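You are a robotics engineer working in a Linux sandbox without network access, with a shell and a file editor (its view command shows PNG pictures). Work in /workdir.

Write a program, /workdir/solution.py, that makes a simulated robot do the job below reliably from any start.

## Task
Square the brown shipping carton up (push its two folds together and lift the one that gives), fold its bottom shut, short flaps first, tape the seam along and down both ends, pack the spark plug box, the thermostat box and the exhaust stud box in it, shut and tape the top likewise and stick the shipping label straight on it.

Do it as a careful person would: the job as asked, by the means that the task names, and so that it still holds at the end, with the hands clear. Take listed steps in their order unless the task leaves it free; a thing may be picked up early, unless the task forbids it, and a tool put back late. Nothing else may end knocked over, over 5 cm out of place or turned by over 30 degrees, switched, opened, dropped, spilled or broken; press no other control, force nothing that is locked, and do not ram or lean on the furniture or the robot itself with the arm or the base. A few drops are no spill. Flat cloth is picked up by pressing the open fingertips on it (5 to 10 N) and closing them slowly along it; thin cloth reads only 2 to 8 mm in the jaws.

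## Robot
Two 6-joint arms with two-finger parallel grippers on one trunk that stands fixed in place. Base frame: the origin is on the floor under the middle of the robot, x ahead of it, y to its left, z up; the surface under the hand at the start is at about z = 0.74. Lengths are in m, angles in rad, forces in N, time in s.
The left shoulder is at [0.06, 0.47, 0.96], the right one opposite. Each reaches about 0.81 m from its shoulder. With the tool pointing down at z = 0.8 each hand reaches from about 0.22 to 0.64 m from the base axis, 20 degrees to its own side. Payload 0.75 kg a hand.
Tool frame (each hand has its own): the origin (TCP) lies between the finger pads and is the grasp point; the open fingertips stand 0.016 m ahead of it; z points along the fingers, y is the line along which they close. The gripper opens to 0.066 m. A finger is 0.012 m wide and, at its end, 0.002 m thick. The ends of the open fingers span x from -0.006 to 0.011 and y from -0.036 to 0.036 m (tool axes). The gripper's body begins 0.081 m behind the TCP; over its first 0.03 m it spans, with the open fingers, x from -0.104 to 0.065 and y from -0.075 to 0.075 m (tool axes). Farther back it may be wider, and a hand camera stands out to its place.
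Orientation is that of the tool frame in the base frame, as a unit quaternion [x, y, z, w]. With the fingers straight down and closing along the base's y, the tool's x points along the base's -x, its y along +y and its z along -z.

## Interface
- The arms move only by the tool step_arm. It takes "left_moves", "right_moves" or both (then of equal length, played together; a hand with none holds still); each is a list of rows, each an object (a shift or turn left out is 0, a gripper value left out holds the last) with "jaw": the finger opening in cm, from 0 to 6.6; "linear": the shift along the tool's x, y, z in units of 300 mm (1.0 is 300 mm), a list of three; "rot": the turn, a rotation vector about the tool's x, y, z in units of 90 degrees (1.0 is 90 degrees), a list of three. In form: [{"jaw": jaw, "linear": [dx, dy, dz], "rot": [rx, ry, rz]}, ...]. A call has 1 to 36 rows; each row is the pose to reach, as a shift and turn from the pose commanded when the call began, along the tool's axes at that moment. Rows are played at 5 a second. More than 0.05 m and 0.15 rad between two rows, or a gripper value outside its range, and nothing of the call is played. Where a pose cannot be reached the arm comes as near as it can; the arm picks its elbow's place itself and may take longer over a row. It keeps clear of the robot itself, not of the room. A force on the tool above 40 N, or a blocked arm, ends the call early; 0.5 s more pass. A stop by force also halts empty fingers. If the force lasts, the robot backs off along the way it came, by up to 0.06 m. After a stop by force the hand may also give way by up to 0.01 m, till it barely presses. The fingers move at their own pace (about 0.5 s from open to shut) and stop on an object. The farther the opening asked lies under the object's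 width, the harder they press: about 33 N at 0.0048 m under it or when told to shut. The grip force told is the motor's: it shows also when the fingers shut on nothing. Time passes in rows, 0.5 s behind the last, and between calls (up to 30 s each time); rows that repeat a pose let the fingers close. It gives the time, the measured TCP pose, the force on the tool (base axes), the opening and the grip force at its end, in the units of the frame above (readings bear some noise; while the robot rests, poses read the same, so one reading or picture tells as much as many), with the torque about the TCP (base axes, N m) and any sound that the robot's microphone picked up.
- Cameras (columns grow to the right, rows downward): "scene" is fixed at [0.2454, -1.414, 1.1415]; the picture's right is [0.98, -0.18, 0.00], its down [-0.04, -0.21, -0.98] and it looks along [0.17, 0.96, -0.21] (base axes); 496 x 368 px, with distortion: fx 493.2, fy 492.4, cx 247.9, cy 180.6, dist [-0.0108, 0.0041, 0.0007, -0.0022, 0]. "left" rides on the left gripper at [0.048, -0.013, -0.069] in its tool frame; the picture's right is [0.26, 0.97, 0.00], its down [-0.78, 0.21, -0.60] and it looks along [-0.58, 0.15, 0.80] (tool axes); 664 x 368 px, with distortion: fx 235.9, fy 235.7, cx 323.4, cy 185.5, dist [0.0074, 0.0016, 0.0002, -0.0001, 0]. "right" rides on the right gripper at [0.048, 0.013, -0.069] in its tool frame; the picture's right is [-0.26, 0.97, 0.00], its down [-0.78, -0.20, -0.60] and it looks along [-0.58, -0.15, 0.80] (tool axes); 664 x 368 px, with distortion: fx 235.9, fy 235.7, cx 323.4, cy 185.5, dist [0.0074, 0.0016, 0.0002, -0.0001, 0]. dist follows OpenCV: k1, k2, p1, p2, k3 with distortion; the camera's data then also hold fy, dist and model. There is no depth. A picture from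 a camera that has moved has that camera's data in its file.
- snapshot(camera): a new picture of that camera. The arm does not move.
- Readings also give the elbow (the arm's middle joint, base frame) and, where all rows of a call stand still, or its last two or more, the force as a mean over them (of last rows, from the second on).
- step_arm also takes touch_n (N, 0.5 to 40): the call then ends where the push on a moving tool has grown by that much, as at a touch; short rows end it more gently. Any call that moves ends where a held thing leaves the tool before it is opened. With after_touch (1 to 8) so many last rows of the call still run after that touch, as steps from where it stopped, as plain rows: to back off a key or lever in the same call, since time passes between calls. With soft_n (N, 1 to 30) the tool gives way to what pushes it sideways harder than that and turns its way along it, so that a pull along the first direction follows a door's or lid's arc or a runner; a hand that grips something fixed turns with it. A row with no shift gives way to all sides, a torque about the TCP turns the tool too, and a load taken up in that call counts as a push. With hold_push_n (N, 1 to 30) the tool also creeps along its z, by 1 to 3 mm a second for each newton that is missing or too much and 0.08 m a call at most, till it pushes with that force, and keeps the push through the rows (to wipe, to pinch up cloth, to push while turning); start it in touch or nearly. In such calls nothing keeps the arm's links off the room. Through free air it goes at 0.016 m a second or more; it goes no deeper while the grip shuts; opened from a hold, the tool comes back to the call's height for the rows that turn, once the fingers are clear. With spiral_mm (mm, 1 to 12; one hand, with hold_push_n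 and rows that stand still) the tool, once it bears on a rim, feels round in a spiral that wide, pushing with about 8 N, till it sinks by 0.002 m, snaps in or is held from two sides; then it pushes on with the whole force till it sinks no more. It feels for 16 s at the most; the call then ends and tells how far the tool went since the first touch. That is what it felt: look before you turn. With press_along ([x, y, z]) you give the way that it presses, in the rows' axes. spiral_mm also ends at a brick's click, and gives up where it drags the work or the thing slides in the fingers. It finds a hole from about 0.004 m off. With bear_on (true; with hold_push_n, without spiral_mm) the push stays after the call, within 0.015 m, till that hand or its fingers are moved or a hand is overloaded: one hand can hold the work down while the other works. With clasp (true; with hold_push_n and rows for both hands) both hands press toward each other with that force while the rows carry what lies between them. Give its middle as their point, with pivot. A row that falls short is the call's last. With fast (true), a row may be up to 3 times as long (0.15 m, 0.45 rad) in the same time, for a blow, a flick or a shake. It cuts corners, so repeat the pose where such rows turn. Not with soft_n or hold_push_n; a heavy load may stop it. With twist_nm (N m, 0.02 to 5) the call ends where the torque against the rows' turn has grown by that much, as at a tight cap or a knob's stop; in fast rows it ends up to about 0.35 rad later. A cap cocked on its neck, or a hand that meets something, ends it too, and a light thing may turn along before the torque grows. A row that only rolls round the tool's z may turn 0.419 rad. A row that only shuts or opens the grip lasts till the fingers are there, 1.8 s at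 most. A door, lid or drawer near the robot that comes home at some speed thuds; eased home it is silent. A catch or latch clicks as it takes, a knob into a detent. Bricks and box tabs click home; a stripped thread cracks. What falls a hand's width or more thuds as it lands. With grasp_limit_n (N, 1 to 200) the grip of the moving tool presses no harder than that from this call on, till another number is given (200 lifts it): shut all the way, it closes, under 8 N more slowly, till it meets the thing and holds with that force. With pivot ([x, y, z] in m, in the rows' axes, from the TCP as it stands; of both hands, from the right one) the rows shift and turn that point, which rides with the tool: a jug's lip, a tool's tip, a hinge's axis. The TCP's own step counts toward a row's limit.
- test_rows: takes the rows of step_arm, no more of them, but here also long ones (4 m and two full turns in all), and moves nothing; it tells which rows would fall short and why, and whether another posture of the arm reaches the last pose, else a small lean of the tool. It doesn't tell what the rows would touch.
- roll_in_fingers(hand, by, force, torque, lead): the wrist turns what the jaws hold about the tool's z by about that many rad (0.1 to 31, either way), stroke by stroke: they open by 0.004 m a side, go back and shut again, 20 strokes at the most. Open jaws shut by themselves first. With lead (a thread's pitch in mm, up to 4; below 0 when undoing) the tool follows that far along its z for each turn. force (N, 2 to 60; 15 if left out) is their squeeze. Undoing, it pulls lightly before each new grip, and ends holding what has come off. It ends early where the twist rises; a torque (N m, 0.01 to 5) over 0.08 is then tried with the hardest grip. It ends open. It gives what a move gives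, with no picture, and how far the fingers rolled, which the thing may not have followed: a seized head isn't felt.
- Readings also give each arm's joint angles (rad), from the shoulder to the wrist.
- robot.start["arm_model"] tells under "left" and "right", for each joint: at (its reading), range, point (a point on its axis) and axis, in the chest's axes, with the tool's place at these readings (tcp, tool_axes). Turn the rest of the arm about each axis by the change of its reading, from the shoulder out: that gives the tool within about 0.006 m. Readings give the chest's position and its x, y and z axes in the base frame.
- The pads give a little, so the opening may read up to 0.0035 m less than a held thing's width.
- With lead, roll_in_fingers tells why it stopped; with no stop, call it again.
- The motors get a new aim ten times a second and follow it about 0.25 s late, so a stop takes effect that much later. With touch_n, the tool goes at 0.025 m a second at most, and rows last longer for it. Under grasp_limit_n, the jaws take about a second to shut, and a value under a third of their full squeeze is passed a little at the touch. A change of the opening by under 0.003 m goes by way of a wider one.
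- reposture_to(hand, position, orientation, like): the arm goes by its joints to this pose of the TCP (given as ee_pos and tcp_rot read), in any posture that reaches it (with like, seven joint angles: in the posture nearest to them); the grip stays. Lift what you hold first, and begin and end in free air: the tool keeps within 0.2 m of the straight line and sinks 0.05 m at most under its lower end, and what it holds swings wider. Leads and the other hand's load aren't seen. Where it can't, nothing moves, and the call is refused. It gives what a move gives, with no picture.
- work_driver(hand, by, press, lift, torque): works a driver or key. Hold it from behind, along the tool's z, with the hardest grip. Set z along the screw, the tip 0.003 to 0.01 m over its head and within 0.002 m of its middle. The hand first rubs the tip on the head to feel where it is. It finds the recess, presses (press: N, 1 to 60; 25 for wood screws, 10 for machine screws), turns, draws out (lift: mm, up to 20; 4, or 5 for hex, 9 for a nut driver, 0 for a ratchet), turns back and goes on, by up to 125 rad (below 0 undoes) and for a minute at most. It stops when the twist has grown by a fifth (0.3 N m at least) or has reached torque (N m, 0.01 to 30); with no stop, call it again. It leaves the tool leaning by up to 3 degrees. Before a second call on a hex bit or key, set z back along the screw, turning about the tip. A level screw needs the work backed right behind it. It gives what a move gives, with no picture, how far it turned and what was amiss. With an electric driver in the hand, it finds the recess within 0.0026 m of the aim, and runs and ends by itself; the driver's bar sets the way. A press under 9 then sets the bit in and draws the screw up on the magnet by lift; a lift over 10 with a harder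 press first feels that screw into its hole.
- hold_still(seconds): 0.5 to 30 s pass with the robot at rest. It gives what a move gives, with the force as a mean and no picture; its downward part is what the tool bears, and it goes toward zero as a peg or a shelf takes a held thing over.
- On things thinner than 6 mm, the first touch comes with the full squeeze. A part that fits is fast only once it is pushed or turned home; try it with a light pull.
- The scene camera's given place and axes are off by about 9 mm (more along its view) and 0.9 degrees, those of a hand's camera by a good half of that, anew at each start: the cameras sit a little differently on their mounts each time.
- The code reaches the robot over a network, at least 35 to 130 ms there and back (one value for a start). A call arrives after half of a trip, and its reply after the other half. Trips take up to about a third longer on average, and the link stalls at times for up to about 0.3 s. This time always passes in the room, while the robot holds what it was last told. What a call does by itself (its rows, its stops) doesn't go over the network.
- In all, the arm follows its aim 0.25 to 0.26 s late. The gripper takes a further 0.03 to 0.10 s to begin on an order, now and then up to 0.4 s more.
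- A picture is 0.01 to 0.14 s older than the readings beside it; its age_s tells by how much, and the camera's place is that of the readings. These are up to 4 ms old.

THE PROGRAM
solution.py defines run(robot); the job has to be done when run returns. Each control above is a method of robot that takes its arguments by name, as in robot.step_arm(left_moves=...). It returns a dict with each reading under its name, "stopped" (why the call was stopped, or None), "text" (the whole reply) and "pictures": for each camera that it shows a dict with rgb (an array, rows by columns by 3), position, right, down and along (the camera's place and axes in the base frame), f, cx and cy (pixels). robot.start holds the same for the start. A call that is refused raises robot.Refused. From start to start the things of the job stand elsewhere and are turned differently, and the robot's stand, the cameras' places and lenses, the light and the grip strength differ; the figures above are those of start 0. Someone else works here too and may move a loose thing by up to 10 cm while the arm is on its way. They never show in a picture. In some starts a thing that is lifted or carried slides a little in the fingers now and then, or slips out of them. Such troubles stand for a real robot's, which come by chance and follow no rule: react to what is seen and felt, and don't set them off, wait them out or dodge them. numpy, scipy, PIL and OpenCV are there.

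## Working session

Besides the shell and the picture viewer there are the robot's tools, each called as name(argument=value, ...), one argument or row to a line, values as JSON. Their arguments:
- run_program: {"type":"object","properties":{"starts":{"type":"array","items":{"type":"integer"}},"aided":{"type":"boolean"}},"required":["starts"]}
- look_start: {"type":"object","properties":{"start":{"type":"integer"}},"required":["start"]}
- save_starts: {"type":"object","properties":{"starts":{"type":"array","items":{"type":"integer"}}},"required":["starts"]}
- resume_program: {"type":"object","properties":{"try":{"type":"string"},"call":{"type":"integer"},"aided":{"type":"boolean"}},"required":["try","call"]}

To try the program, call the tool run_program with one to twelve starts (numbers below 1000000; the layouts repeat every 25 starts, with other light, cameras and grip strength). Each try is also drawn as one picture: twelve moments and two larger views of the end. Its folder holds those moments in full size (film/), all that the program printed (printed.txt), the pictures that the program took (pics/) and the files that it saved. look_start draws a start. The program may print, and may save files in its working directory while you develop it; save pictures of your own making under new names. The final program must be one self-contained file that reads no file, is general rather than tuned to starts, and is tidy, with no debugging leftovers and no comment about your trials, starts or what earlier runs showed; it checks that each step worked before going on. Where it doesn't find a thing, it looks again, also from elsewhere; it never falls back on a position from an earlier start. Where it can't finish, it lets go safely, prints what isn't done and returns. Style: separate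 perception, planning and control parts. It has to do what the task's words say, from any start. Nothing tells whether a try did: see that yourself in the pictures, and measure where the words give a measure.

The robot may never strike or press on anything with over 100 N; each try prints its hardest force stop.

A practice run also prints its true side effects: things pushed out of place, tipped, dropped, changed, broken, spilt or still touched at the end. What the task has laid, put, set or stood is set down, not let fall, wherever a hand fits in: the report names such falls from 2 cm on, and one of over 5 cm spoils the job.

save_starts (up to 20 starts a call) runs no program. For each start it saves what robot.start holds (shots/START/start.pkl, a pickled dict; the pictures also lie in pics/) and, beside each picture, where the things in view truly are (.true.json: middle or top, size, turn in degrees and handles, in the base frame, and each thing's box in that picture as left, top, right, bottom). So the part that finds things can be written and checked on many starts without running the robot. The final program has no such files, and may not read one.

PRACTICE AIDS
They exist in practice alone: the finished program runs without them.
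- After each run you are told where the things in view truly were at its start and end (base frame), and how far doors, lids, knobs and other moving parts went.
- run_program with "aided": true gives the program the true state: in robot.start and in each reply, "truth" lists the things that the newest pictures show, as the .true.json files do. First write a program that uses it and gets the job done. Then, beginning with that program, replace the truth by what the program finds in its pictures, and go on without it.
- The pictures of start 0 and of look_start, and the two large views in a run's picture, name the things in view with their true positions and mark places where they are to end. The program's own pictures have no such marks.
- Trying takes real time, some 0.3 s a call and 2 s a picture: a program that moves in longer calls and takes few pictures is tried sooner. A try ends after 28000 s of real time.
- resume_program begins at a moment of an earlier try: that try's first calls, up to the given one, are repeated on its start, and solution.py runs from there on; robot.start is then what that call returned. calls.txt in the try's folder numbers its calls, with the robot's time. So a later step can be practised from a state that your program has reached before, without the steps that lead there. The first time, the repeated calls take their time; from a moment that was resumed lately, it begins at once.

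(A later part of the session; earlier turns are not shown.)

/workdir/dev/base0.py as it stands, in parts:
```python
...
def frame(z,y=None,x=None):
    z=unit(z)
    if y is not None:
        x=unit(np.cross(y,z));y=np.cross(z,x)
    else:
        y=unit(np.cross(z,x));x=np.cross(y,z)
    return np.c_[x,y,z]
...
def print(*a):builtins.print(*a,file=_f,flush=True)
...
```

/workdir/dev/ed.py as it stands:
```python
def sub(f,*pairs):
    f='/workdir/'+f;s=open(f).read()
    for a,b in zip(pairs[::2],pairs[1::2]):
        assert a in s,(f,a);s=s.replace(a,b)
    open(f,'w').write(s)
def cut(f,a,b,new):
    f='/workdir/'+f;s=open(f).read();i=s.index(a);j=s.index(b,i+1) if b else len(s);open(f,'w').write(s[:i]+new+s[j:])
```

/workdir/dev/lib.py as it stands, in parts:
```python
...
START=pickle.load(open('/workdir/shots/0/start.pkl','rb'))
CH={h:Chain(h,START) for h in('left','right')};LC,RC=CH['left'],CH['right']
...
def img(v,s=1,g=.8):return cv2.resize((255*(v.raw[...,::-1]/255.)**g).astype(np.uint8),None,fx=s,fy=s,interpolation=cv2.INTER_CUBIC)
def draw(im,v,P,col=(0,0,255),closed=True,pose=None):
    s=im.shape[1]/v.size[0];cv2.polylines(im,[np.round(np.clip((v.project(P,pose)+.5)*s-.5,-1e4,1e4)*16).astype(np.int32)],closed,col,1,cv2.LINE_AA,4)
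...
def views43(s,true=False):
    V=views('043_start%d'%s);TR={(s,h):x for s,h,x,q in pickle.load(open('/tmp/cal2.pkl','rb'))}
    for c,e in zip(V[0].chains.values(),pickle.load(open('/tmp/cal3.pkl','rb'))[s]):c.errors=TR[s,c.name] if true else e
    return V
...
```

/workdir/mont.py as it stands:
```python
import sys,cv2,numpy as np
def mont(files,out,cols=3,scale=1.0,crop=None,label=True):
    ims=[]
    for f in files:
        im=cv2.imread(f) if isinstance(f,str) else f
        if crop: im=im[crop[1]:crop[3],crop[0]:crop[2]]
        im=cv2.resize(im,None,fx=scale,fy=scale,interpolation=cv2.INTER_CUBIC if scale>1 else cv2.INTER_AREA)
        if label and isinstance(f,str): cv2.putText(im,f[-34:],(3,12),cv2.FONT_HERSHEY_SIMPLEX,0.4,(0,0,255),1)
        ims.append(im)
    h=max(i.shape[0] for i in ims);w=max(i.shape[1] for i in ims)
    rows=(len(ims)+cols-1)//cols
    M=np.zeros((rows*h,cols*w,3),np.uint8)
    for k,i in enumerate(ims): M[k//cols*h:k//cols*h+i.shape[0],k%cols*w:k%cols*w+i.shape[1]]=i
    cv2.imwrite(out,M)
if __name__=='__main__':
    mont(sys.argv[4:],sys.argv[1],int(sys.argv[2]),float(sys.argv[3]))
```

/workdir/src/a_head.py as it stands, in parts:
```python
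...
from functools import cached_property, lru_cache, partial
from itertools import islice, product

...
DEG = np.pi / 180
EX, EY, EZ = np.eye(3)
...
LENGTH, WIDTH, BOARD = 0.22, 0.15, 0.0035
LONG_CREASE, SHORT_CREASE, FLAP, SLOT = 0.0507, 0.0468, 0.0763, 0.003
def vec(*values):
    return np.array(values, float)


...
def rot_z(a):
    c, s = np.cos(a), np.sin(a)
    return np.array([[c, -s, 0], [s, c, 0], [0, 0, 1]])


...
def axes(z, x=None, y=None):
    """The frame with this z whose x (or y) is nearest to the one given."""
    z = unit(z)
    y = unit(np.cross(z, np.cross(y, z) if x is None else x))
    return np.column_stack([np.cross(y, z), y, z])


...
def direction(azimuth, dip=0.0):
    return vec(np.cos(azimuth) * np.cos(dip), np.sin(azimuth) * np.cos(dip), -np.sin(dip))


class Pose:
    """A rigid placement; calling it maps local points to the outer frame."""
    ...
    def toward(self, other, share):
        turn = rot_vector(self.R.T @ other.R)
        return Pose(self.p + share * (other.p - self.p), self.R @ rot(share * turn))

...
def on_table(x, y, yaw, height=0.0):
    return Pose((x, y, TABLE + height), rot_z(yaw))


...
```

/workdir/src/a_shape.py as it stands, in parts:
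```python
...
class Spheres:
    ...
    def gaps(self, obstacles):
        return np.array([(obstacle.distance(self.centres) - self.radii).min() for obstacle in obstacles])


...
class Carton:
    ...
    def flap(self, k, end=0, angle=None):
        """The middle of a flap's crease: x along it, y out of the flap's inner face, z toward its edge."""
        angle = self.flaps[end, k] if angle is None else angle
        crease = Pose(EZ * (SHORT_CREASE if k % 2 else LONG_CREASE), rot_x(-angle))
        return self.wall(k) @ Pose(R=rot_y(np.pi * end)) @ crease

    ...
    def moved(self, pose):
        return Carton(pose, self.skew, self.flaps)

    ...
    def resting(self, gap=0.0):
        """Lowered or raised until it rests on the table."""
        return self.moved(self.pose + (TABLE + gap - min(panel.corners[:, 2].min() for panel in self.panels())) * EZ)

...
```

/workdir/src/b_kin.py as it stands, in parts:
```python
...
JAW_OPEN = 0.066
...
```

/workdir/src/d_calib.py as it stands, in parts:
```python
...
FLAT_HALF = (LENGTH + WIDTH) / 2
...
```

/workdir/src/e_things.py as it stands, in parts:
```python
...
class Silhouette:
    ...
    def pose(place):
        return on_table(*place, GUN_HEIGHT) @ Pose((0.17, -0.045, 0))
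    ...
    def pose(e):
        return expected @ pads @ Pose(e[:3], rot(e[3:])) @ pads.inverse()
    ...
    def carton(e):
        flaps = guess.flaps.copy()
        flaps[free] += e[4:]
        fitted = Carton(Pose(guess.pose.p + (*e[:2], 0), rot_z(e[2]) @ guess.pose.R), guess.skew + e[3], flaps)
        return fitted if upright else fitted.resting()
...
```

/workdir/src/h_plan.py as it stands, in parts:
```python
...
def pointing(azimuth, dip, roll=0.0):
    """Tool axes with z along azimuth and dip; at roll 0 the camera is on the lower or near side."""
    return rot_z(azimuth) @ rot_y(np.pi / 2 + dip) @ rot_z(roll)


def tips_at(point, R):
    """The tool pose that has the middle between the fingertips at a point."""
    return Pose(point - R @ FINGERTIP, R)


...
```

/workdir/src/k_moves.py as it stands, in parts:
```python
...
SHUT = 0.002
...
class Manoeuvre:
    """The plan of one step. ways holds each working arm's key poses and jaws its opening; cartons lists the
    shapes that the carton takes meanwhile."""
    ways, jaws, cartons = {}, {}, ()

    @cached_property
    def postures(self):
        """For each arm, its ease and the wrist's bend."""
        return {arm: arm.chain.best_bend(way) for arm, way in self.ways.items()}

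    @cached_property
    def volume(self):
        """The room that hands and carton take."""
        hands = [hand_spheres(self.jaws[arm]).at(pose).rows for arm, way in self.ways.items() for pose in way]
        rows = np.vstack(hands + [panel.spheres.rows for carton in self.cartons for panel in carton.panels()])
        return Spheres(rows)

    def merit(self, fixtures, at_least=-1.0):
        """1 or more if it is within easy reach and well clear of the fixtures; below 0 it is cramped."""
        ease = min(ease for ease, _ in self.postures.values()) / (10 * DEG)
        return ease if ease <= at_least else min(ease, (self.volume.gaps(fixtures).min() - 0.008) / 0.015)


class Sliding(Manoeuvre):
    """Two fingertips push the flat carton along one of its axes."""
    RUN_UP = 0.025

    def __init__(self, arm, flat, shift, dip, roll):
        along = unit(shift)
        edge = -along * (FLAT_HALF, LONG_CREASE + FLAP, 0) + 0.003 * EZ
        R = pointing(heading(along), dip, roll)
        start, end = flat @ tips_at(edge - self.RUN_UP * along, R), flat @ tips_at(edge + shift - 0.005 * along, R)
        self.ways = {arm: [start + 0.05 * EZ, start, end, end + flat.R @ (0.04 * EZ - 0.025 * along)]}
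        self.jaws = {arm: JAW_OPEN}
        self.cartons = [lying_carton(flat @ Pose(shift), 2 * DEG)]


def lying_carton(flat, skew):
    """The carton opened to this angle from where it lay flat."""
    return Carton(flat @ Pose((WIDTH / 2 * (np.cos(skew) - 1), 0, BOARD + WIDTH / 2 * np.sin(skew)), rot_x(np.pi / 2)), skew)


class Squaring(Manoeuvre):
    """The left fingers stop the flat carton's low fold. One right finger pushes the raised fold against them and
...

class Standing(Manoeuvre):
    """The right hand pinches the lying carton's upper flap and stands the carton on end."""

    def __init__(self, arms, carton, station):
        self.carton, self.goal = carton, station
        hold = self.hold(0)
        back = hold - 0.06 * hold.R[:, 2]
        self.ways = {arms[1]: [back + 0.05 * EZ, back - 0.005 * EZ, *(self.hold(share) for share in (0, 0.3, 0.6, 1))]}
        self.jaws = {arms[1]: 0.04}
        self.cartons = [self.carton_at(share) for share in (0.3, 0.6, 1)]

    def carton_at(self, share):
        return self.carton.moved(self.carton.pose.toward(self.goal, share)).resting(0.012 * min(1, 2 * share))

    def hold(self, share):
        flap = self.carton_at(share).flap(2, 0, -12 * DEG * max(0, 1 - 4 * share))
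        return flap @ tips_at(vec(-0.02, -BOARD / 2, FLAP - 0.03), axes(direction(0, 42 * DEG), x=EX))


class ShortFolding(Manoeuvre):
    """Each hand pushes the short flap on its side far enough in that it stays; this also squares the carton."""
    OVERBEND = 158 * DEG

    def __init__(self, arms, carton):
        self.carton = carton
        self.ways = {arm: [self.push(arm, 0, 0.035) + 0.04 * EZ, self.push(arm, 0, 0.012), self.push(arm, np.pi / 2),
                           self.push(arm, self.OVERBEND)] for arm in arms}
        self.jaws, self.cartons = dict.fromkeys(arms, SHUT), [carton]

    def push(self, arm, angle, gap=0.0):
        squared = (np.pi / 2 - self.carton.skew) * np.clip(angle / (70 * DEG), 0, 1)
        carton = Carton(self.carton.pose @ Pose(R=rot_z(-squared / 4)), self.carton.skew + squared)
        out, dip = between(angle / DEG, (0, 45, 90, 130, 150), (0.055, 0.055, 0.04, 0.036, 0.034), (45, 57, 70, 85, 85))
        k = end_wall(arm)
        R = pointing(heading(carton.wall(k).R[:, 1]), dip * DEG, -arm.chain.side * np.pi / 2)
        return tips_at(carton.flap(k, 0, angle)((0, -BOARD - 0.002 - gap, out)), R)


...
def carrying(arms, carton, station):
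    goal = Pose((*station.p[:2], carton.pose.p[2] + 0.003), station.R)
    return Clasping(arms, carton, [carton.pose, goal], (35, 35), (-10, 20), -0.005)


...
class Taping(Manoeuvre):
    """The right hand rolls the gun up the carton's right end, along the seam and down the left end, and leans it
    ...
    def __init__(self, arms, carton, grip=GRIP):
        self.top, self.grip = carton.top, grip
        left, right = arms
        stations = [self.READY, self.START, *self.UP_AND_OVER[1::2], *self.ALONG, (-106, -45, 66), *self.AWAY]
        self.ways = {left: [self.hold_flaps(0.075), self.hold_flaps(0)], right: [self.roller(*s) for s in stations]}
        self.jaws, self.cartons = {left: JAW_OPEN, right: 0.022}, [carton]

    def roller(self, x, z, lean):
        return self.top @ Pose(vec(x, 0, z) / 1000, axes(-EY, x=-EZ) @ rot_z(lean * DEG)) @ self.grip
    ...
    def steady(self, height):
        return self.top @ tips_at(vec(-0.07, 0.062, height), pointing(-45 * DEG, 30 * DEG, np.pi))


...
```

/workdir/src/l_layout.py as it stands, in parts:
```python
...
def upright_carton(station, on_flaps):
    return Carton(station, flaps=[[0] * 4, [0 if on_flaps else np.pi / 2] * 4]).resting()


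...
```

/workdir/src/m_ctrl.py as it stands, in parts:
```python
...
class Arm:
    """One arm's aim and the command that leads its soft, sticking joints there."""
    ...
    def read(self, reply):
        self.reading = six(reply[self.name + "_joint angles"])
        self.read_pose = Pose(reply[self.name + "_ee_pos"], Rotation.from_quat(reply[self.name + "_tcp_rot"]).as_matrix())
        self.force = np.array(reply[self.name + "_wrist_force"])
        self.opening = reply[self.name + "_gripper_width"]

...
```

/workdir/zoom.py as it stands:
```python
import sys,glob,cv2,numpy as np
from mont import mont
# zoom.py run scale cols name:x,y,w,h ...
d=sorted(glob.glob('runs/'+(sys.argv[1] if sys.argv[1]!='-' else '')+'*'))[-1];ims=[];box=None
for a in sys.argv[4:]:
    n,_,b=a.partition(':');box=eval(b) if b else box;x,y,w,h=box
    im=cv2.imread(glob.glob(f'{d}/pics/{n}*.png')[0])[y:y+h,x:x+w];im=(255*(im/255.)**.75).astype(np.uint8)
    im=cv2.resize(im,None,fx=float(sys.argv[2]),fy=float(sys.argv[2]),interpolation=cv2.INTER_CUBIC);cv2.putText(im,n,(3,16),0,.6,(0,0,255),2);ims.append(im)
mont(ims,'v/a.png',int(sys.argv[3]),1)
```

```bash
cd /workdir && python3 - <<'E'
exec(open('dev/ed.py').read())
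sub('src/a_head.py','from itertools','from heapq import heappop, heappush\nfrom itertools','import islice, product','import count, islice, product')
sub('src/k_moves.py','''    ways, jaws, cartons = {}, {}, ()
''','''    cartons = ()

    def __init__(self, ways, jaws):
        self.ways, self.jaws = ways, jaws
''')
cut('src/k_moves.py','class Sliding','def lying_carton','''class Shove:
    """A push on an edge of the flat carton, along an azimuth of its frame. Off the middle it also turns the carton."""
    GYRATION = 0.11

    def __init__(self, azimuth, aside, distance):
        self.azimuth, self.distance = azimuth, distance
        along, across, half = direction(azimuth), direction(azimuth + np.pi / 2), vec(FLAT_HALF, LONG_CREASE + FLAP, 0)
        offset = aside * (abs(across @ half) - 0.05) + 1e-6
        self.point = offset * across - along * half
        self.pivot, self.lever = -self.GYRATION ** 2 / offset * across, offset + self.GYRATION ** 2 / offset
        self.result = self.motion(1)

    def motion(self, share):
        return Pose(self.pivot, rot_z(-share * self.distance / self.lever)) @ Pose(-self.pivot)


class Sliding(Manoeuvre):
    """Two fingertips give the flat carton a Shove."""

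    def __init__(self, arm, flat, shove, dip, roll):
        self.arm, self.flat, self.shove, self.R = arm, flat, shove, pointing(shove.azimuth, dip, roll)
        self.ways = {arm: [self.push(0, 0.025, 0.05), self.push(0, 0.025), self.push(0.5), self.push(1), self.push(1, 0.03, 0.04)]}
        self.jaws = {arm: JAW_OPEN}
        self.cartons = [lying_carton(flat @ shove.result, 2 * DEG)]

    def push(self, share, gap=0.005, height=0.003):
        point = self.shove.point - gap * direction(self.shove.azimuth) + height * EZ
        return self.flat @ self.shove.motion(share) @ tips_at(point, self.R)


''')
cut('src/k_moves.py','class Standing','class ShortFolding','''class Standing(Manoeuvre):
    """A hand pinches the lying carton's upper flap and stands the carton on end."""

    def __init__(self, arm, carton, station, slant):
        self.arm, self.carton, self.goal = arm, carton, station
        side = arm.chain.side
        self.pinch = tips_at(vec(0.02 * side, -BOARD / 2, FLAP - 0.03), axes((-side * np.sin(slant), 0, -np.cos(slant)), x=EZ))
        back = self.hold(0) @ Pose(-0.06 * EZ)
        self.ways = {arm: [back + 0.05 * EZ, back - 0.005 * EZ, *(self.hold(share) for share in (0, 0.3, 0.6, 1)),
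                           self.hold(1) @ Pose(-0.06 * EZ)]}
        self.jaws = {arm: 0.04}
        self.cartons = [self.carton_at(share) for share in (0.3, 0.6, 1)]

    def carton_at(self, share):
        return self.carton.moved(self.carton.pose.toward(self.goal, share)).resting(0.012 * min(1, 2 * share))

    def hold(self, share):
        return self.carton_at(share).flap(2, 0, -12 * DEG * max(0, 1 - 4 * share)) @ self.pinch


''')
sub('src/k_moves.py','''        self.jaws, self.cartons = {left: JAW_OPEN, right: 0.022}, [carton]
''','''        self.jaws, self.cartons = {left: JAW_OPEN, right: 0.022}, [carton]
        self.steadying = Manoeuvre({left: [self.steady(0.02), self.steady(0)]}, {left: SHUT})
''')
E
cat > dev/w3.py <<'E'
exec(open('/workdir/dev/lib.py').read())
arms=L,R=[Arm(n,START) for n in CH];A=on_table(.36,.02,-75*DEG)
f=lambda e:'  x' if e<-9 else '%3d'%(e/DEG)
for yaw in(-75,-83,-90,-100):
    for x in(.34,.38,.42,.46):
        o=''
        for y in(-.16,-.2,-.24):
            C=on_table(x,y,yaw*DEG);S=Squaring(arms,C);o+=' |'+f(S.postures[L][0])+f(S.postures[R][0])+' :'
            for a,sl in((L,48),(L,35),(R,48),(R,30)):
                T=Standing(a,lying_carton(C@Pose(.025*EX),SPRUNG_BACK),A,sl*DEG);o+=f(T.postures[a][0])+'/%-3d'%(T.volume.gaps(ROBOT_STAND).min()*1e3)
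        print(yaw,x,o)
for x,y,yaw in product((.36,.42),(-.14,-.17,-.2),(-55,-59,-64,-70)):
    o=''
    for tall in(0,1):
        B=on_table(x,y,yaw*DEG);K=upright_carton(B,tall);T=Taping(arms,K);c=carrying(arms,K,B)
        o+=' |'+f(T.postures[L][0])+f(T.steadying.postures[L][0])+f(T.postures[R][0])+f(c.postures[L][0])+f(c.postures[R][0])
    print(x,y,yaw,o)
E
python3 dev/w3.py
```

```text
-75 0.34  |  x 25 :  x/1    x/5    x/-37  x/-37 |  0 33 :  x/1    x/5    x/-37  x/-74 |  x 35 :  x/1    x/5    x/-37  x/-79
-75 0.38  |  4 17 :  x/4    x/7    1/2    x/-37 |  3 28 :  x/4    x/7    1/2    x/-67 |  x 33 :  x/4    x/7    3/2    x/-67
-75 0.42  |  7  8 :  x/6    x/10   6/42   x/-27 |  8 19 :  x/6    x/10   6/42   x/-27 |  8 28 :  x/6    x/10   6/42   x/-27
-75 0.46  | 11 -4 :  x/21   x/18   6/82   x/12  | 13  9 :  x/21   x/18   6/82   x/12  |  7 19 :  x/21   x/18   6/82   x/12 
-83 0.34  |  9 22 :  x/1    x/5    x/-56  x/-16 |  8 28 :  x/1    x/5    x/-75  x/-36 |  9 30 :  x/1    x/5    x/-75  x/-74
-83 0.38  | 12 13 :  x/4    x/8    x/-35  x/3   | 12 24 :  x/4    x/8    x/-35  x/-36 | 13 34 :  x/4    x/8    x/-35  x/-74
-83 0.42  | 16  3 :  x/11   x/11   3/4    x/3   | 14 15 :  x/11   x/11   1/4    x/-36 |  8 25 :  x/11   x/11   1/4    x/-57
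-83 0.46  | 14-11 :  x/31   x/21   6/44   x/7   |  9  4 :  x/31   x/21   6/44   x/-17 | -1 15 :  x/31   x/21   6/44   x/-17
-90 0.34  | 16 19 :  x/3    x/5    x/-24  x/6   | 16 23 :  x/3    x/5    x/-64  x/-30 | 13 25 :  x/3    x/5    x/-85  x/-52
-90 0.38  | 18 10 :  x/6    x/10   x/-24  x/10  | 15 22 :  x/6    x/10   x/-64  x/-12 |  9 29 :  x/6    x/10   x/-65  x/-37
-90 0.42  | 14  0 :  x/15   x/14   x/-20  x/14  | 10 12 :  x/15   x/14   x/-25  x/2   |  0 22 :  x/15   x/14   x/-25  x/-37
-90 0.46  | 10-17 :  x/45   x/28   x/16   x/25  |  1  0 :  x/45   x/28   4/14   x/2   |  x 11 :  x/45   x/28   3/14   x/-37
-100 0.34  | 16 14 :  x/4    x/7    x/1    x/6   | 12 17 :  x/4    x/7    x/-28  x/6   |  7 19 :  x/4    x/7    x/-53  x/-27
-100 0.38  | 12  6 :  x/11   x/11   x/4    x/8   |  8 18 :  x/11   x/11   x/-13  x/8   | -3 22 :  x/11   x/11   x/-53  x/-27
-100 0.42  |  7 -6 :  x/35   x/19   x/10   x/12  | -2  7 :  x/35   x/19   x/-13  x/12  |  x 18 :  x/35   x/19   x/-53  x/-3 
-100 0.46  | -5-30 :  x/72   x/47   x/27   x/20  |  x -6 :  x/72   x/47   x/-8   x/20  |  x  6 :  x/72   x/47   x/-19  x/20 
0.36 -0.14 -55  |  4 20 -1 14  7 | 13 28  4  3  9
0.36 -0.14 -59  |  1 18  3 14 10 | 10 24  3  2 14
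0.36 -0.14 -64  |  0 14 -9  7 14 |  9 16-11  5 19
0.36 -0.14 -70  |  2  8  x 17 18 | 11  5  x 11 25
0.36 -0.17 -55  |  8 17 -3 10  7 | 13 22  x  2  8
0.36 -0.17 -59  |  5 14  0 10 11 | 14 17  5  0 12
0.36 -0.17 -64  |  3 10  5  5 14 | 13  8  4  2 17
0.36 -0.17 -70  |  4  0 -9 14 18 | 14 -4-11  8 22
0.36 -0.2 -55  | 10 13  x  7  8 |  1 15  x  0  6
0.36 -0.2 -59  | 10 10 -3  6 11 |  2  8  x -2 10
0.36 -0.2 -64  |  7  2  0  7 14 |  3  0  5  0 15
0.36 -0.2 -70  |  8  x  6 10 18 |  3-17  4  6 20
0.42 -0.14 -55  |  4 13 -5 10  x | 13 14  x  0  x
0.42 -0.14 -59  |  3  9 -1  7  x | 13  7  2  2 -9
0.42 -0.14 -64  |  4  0  x 13  4 | 13 -3-13  7  4
0.42 -0.14 -70  |  9  x  x 17  9 | 12-23  x 14 17
0.42 -0.17 -55  |  9  9  x  6  x |  3  6  x -2  x
0.42 -0.17 -59  |  7  1 -4  5  x |  3 -1  x  0 -8
0.42 -0.17 -64  |  8  x  0  9  4 |  3-15  3  5  5
0.42 -0.17 -70  | 11  x  x 14 10 |  2  x-16 12 16
0.42 -0.2 -55  |  0  0  x  2  x |-10 -3  x -6  x
0.42 -0.2 -59  |  1 -9  x  3  x | -9-13  x -3 -7
0.42 -0.2 -64  |  1  x -2  6  4 | -9  x  3  2  4
0.42 -0.2 -70  |  0  x  3 11 10 |-11  x  1 10 14
```

```bash
cd /workdir && cat > dev/c3.py <<'E'
exec(open('/workdir/dev/lib.py').read())
V=views43(10);ims=[]
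for v in(V[3],V[14]):
    im=img(v,1,.5);draw(im,v,np.linspace((.17,-.6,.83),(.17,.3,.83),30),closed=False);ims.append(im)
mont(ims,'v/a.png',2)
E
python3 dev/c3.py
```

```text
(no output)
```

View /workdir/v/a.png

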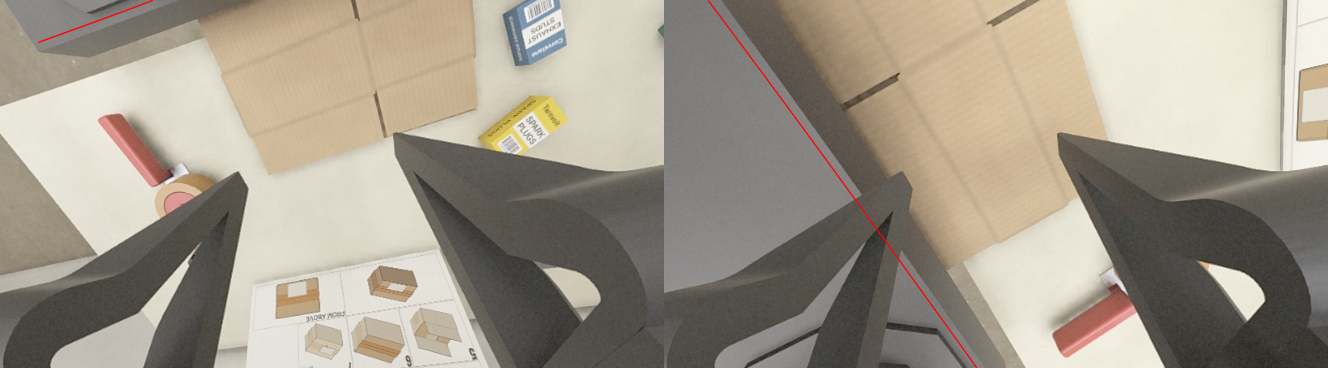

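```bash
cd /workdir; ls; wc -l src/* dev/*.py; cat mk.sh; cat zs.sh
```

```text
__pycache__
dev
mk.sh
mont.py
pics
runs
shots
show.py
solution.py
src
start0
tab.py
v
worlds
zoom.py
zs.sh
   140 src/a_head.py
   110 src/a_shape.py
    86 src/b_kin.py
   207 src/c_view.py
   140 src/d_calib.py
   275 src/e_things.py
    20 src/f_world.py
    43 src/h_plan.py
   117 src/i_route.py
    59 src/j_grasp.py
   285 src/k_moves.py
   160 src/l_layout.py
   204 src/m_ctrl.py
    41 src/p_job.py
    21 dev/an.py
    71 dev/base0.py
    11 dev/c1.py
    10 dev/c2.py
     5 dev/c3.py
    21 dev/c4.py
    36 dev/c5.py
    21 dev/c6.py
    12 dev/c7.py
    29 dev/c8.py
    29 dev/cal1.py
    18 dev/cal2.py
    29 dev/col.py
    23 dev/dry.py
    14 dev/dry0.py
    20 dev/e1.py
    18 dev/e2.py
    17 dev/e3.py
     7 dev/ed.py
     1 dev/exp.py
    35 dev/fing.py
    50 dev/fit0.py
     9 dev/gs.py
    61 dev/harness.py
    26 dev/hv.py
    22 dev/ident.py
    13 dev/ident2.py
    34 dev/kin.py
    11 dev/kp.py
    28 dev/kp2.py
     8 dev/lg.py
    72 dev/lib.py
    96 dev/old1.py
   255 dev/old2.py
   185 dev/old3.py
    23 dev/t1.py
    11 dev/t10.py
     8 dev/t11.py
    16 dev/t12.py
    12 dev/t13.py
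    17 dev/t2.py
    11 dev/t3.py
    14 dev/t4.py
    18 dev/t5.py
     9 dev/t6.py
    12 dev/t7.py
    27 dev/t8.py
    18 dev/t9.py
    21 dev/truth.py
     6 dev/w1.py
    17 dev/w2.py
    17 dev/w3.py
  3462 total
#!/bin/bash
# usage: mk.sh "stage stage ..." [rundir checkpoint]
cd /workdir; cat src/*.py dev/harness.py dev/truth.py dev/exp.py > solution.py
echo "STAGES='$1'.split();RESUME=('$2','$3')" >> solution.py
python3 -m py_compile solution.py && [ -n "$2" ] && grep "CHECKPOINT $3\$" runs/$2/out.txt; date +%T
# zs.sh box scale cols : zoom all scene pics of the last run
d=$(ls -d runs/* | tail -1); python3 zoom.py - $2 $3 $(ls $d/pics/*scene.png | xargs -n1 basename | cut -d_ -f1 | sed "1s/\$/:$1/")
```

```bash
cd /workdir; cat src/a_head.py src/a_shape.py src/b_kin.py
```

```text
"""Erect, tape, pack, close and label a shipping carton with two arms.

Parts: geometry and kinematics, perception, planning, control, and the job's steps.
Lengths are in metres and angles in radians, in the robot's base frame.
"""
from functools import cached_property, lru_cache, partial
from heapq import heappop, heappush
from itertools import count, islice, product

import cv2
import numpy as np
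from scipy.ndimage import binary_fill_holes, map_coordinates
from scipy.optimize import least_squares
from scipy.sparse.csgraph import dijkstra
from scipy.spatial.transform import Rotation

# =============================================================================
# Geometry
# =============================================================================

DEG = np.pi / 180
EX, EY, EZ = np.eye(3)
TABLE = 0.74

# The carton: inside length and width, board, the creases' distance from its middle, flaps.
LENGTH, WIDTH, BOARD = 0.22, 0.15, 0.0035
LONG_CREASE, SHORT_CREASE, FLAP, SLOT = 0.0507, 0.0468, 0.0763, 0.003


def vec(*values):
    return np.array(values, float)


def unit(v):
    v = np.asarray(v, float)
    return v / np.linalg.norm(v)


def wrap(angle, period=2 * np.pi):
    return (angle + period / 2) % period - period / 2


def rot_x(a):
    c, s = np.cos(a), np.sin(a)
    return np.array([[1, 0, 0], [0, c, -s], [0, s, c]])


def rot_y(a):
    c, s = np.cos(a), np.sin(a)
    return np.array([[c, 0, s], [0, 1, 0], [-s, 0, c]])


def rot_z(a):
    c, s = np.cos(a), np.sin(a)
    return np.array([[c, -s, 0], [s, c, 0], [0, 0, 1]])


def rot(vector):
    return cv2.Rodrigues(np.array(vector, float))[0]


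def rot_vector(matrix):
    return Rotation.from_matrix(matrix).as_rotvec()


def axes(z, x=None, y=None):
    """The frame with this z whose x (or y) is nearest to the one given."""
    z = unit(z)
    y = unit(np.cross(z, np.cross(y, z) if x is None else x))
    return np.column_stack([np.cross(y, z), y, z])


def heading(v):
    return np.arctan2(v[1], v[0])


def direction(azimuth, dip=0.0):
    return vec(np.cos(azimuth) * np.cos(dip), np.sin(azimuth) * np.cos(dip), -np.sin(dip))


class Pose:
    """A rigid placement; calling it maps local points to the outer frame."""

    def __init__(self, p=(0, 0, 0), R=None):
        self.p = np.array(p, float)
        self.R = np.eye(3) if R is None else R

    def __call__(self, points):
        return np.asarray(points, float) @ self.R.T + self.p

    def __matmul__(self, other):
        return Pose(self(other.p), self.R @ other.R)

    def __add__(self, shift):
        return Pose(self.p + shift, self.R)

    def __sub__(self, shift):
        return Pose(self.p - shift, self.R)

    def inverse(self):
        return Pose(-self.p @ self.R, self.R.T)

    def local(self, points):
        return (np.asarray(points, float) - self.p) @ self.R

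    def toward(self, other, share):
        turn = rot_vector(self.R.T @ other.R)
        return Pose(self.p + share * (other.p - self.p), self.R @ rot(share * turn))

    def gap(self, other):
        cosine = (np.trace(self.R.T @ other.R) - 1) / 2
        return np.linalg.norm(other.p - self.p), np.arccos(np.clip(cosine, -1, 1))

    @property
    def yaw(self):
        return heading(self.R[:, 0])


def on_table(x, y, yaw, height=0.0):
    return Pose((x, y, TABLE + height), rot_z(yaw))


def stride(a, b):
    shift, turn = a.gap(b)
    return max(shift, turn * TURN_RADIUS)


def polyline(poses):
    marks = np.cumsum([0] + [stride(a, b) + 1e-9 for a, b in zip(poses, poses[1:])])

    def path(share):
        at = np.interp(share * marks[-1], marks, np.arange(len(poses)))
        k = min(int(at), len(poses) - 2)
        return poses[k].toward(poses[k + 1], at - k)
    return path


class Failure(Exception):
    """A step of the job could not be done."""


CUBE = np.mgrid[0:2, 0:2, 0:2].reshape(3, -1).T - 0.5
CUBE_EDGES = np.array([p for p in product((-3, -1, 1, 3), repeat=3) if np.abs(p).sum() > 6]) / 6


class Block:
    """A cuboid: the pose of its middle and its size."""

    def __init__(self, pose, size):
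        self.pose, self.size = pose, np.array(size, float)

    @property
    def corners(self):
        return self.pose(CUBE * self.size)

    @property
    def edges(self):
        return self.pose(CUBE_EDGES * self.size)

    def at(self, pose):
        return Block(pose @ self.pose, self.size)

    @property
    def spheres(self):
        """Spheres that roughly fill it."""
        radius = np.clip(self.size.min() / 2, 0.002, 0.01)
        steps = [np.linspace(-1, 1, int(np.ceil(side / 0.035)) + (side > 0.01)) * max(0, side / 2 - radius) for side in self.size]
        return Spheres([(*point, radius) for point in product(*steps)]).at(self.pose)

    def hides(self, eye, points):
        """Whether it stands between the eye and each of the points."""
        start = self.pose.local(eye)
        run = self.pose.local(points) - start + 1e-12
        near, far = np.sort([(-self.size / 2 - start) / run, (self.size / 2 - start) / run], axis=0)
        return np.maximum(near.max(-1), 0) < np.minimum(far.min(-1), 0.97)

    def distance(self, points):
        out = np.abs(self.pose.local(points)) - self.size / 2
        return np.linalg.norm(np.maximum(out, 0), axis=-1) + np.minimum(out.max(-1), 0)


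class Spheres:
    """Spheres, as rows of x, y, z and radius, that together cover a thing."""

    def __init__(self, *rows):
        self.rows = np.vstack([np.zeros((0, 4)), *rows])
        self.centres, self.radii = self.rows[:, :3], self.rows[:, 3]

    def at(self, pose):
        return Spheres(np.column_stack([pose(self.centres), self.radii]))

    def distance(self, points):
        return (np.linalg.norm(points[..., None, :] - self.centres, axis=-1) - self.radii).min(-1)

    def gaps(self, obstacles):
        return np.array([(obstacle.distance(self.centres) - self.radii).min() for obstacle in obstacles])


def standing(place, size):
    return Block(on_table(*place, size[2] / 2), size)


def cylinder(x, y, radius, *heights):
    return np.array([vec(x, y, z) + radius * direction(a) for z in heights for a in np.arange(0, 360, 15) * DEG])


class Carton:
    """The carton about its middle: x along its length, z along the tube. Its walls 0 to 3 face -y, +x, +y and -x;
    skew is the angle between the first two, and flaps holds the folding angles at the +z end and at the -z end."""

    def __init__(self, pose, skew=np.pi / 2, flaps=np.zeros((2, 4))):
        self.pose, self.skew, self.flaps = pose, skew, np.array(flaps, float)

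    def wall(self, k):
        """The middle of a wall's inner face: x along it, y inward, z along the tube."""
        across = vec(np.cos(self.skew), np.sin(self.skew), 0)
        middle = (-across * WIDTH, EX * LENGTH, across * WIDTH, -EX * LENGTH)[k] / 2
        return self.pose @ Pose(middle, rot_z(k // 2 * np.pi + k % 2 * self.skew))

    def flap(self, k, end=0, angle=None):
        """The middle of a flap's crease: x along it, y out of the flap's inner face, z toward its edge."""
        angle = self.flaps[end, k] if angle is None else angle
        crease = Pose(EZ * (SHORT_CREASE if k % 2 else LONG_CREASE), rot_x(-angle))
        return self.wall(k) @ Pose(R=rot_y(np.pi * end)) @ crease

    def panels(self):
        """The four walls, then the flaps of both ends, as Blocks."""
        spans, heights = (LENGTH, WIDTH) * 2, (2 * LONG_CREASE, 2 * SHORT_CREASE) * 2
        walls = [Block(self.wall(k) @ Pose(-EY * BOARD / 2), (spans[k], BOARD, heights[k])) for k in range(4)]
        return walls + [Block(self.flap(k, end) @ Pose((0, -BOARD / 2, FLAP / 2)), (spans[k] - 2 * SLOT, BOARD, FLAP))
                        for end in (0, 1) for k in range(4)]

    def moved(self, pose):
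        return Carton(pose, self.skew, self.flaps)

    def folded(self, short, long):
        return Carton(self.pose, self.skew, [(long, short) * 2, self.flaps[1]])

    def resting(self, gap=0.0):
        """Lowered or raised until it rests on the table."""
        return self.moved(self.pose + (TABLE + gap - min(panel.corners[:, 2].min() for panel in self.panels())) * EZ)

    def turned_over(self):
        """The same carton, described with its ends swapped."""
        return Carton(self.pose @ Pose(R=rot_x(np.pi)), np.pi - self.skew, self.flaps[::-1, [2, 1, 0, 3]])

    @property
    def top(self):
        return self.pose @ Pose((LONG_CREASE + BOARD) * EZ)


# =============================================================================
# Kinematics
# =============================================================================

UPPER_ARM, FOREARM, HAND = vec(0.0596, 0, 0.3), 0.3, 0.2
JOINT_MARGIN = 0.13
FINGERTIP = vec(0.003, 0, 0.016)
JAW_OPEN = 0.066
CAMERA_MOUNT = {"left": Pose((0.048, -0.013, -0.0695), rot((-0.5439, -0.418, 1.264))),
                "right": Pose((0.048, 0.013, -0.0703), rot((-0.448, -0.5821, 1.7595)))}


def six(values):
    """The robot lists seven joints, of which the third is fixed."""
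    return np.delete(np.array(values, float), 2, axis=0)


class Chain:
    """One arm's geometry, with the errors of its six joint readings, of its camera's mount and of its foot."""

    def __init__(self, name, start):
        model = start["arm_model"][name]
        self.name = name
        self.side = 1.0 if name == "left" else -1.0
        self.mirror = np.diag([1.0, -self.side, 1.0])
        self.shoulder = np.round(np.add(model["point"][1], start["chest position"]), 3)
        self.low, self.high = (six(model["range"]) + [JOINT_MARGIN, -JOINT_MARGIN]).T
        self.errors = np.zeros(15)
        self.white = None

    def links(self, q):
        """Elbow, wrist and tool pose at these joint angles."""
        R = rot_z(q[0]) @ rot_y(q[1])
        elbow = R @ UPPER_ARM
        R = R @ rot_y(q[2] - np.pi / 2)
        wrist = elbow + R[:, 0] * FOREARM
        R = R @ rot_x(q[3]) @ rot_y(q[4]) @ rot_x(q[5]) @ rot_y(np.pi / 2)
        m, s = self.mirror, self.shoulder + self.errors[12:]
        return m @ elbow + s, m @ wrist + s, Pose(m @ (wrist + R[:, 2] * HAND) + s, m @ R @ m)

    def tool(self, q):
        return self.links(q)[2]

    def solve(self, pose, bend=1):
        """Joint angles for a tool pose with the wrist bent this way (1 or -1), or None."""
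        R = self.mirror @ pose.R @ self.mirror
        w = self.mirror @ (pose.p - self.shoulder - self.errors[12:]) - R[:, 2] * HAND
        out, upper = np.hypot(w[0], w[1]), np.linalg.norm(UPPER_ARM)
        span = np.hypot(out, w[2])
        if not 0.1 < span < upper + FOREARM - 0.004:
            return None
        rise = np.arctan2(w[2], out) + np.arccos((upper**2 + span**2 - FOREARM**2) / (2 * upper * span))
        dip = np.arctan2(upper * np.sin(rise) - w[2], out - upper * np.cos(rise))
        lean = np.arctan2(UPPER_ARM[2], UPPER_ARM[0]) - rise
        W = (rot_z(heading(w)) @ rot_y(dip)).T @ R @ rot_y(-np.pi / 2)
        q = vec(heading(w), lean, dip + np.pi / 2 - lean, np.arctan2(bend * W[1, 0], -bend * W[2, 0]),
                bend * np.arccos(np.clip(W[0, 0], -1, 1)), np.arctan2(bend * W[0, 1], bend * W[0, 2]))
        return q if (q > self.low).all() and (q < self.high).all() else None

    def ease(self, poses, bend):
        """How far the arm stays from a stretched elbow, a straight wrist and its limits on a way through poses."""
        way = [self.solve(pose, bend) for pose in poses]
        if len(poses) > 1 and all(q is not None for q in way):
            way += [self.solve(a.toward(b, 0.5), bend) for a, b in zip(poses, poses[1:])]
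            way[::2], way[1::2] = way[:len(poses)], way[len(poses):]
        if any(q is None for q in way) or np.abs(np.diff(way, axis=0)).max(initial=0) > 1.3:
            return -np.inf
        way = np.array(way)
        return min(way[:, 2].min() - 55 * DEG, np.abs(way[:, 4]).min() - 8 * DEG,
                   (way - self.low).min(), (self.high - way).min())

    def best_bend(self, poses, present=1):
        """The ease of a way through poses, and the wrist's bend that gives it."""
        kept, other = self.ease(poses, present), self.ease(poses, -present)
        return (kept, present) if kept > min(other, 8 * DEG) - 3 * DEG else (other, -present)

    def mount(self, errors=None):
        e = self.errors if errors is None else errors
        nominal = CAMERA_MOUNT[self.name]
        return Pose(nominal.p + e[6:9], rot(e[9:12]) @ nominal.R)

    def camera(self, reading, errors=None):
        e = self.errors if errors is None else errors
        return self.tool(reading + e[:6]) @ self.mount(e) + (e - self.errors)[12:]
```

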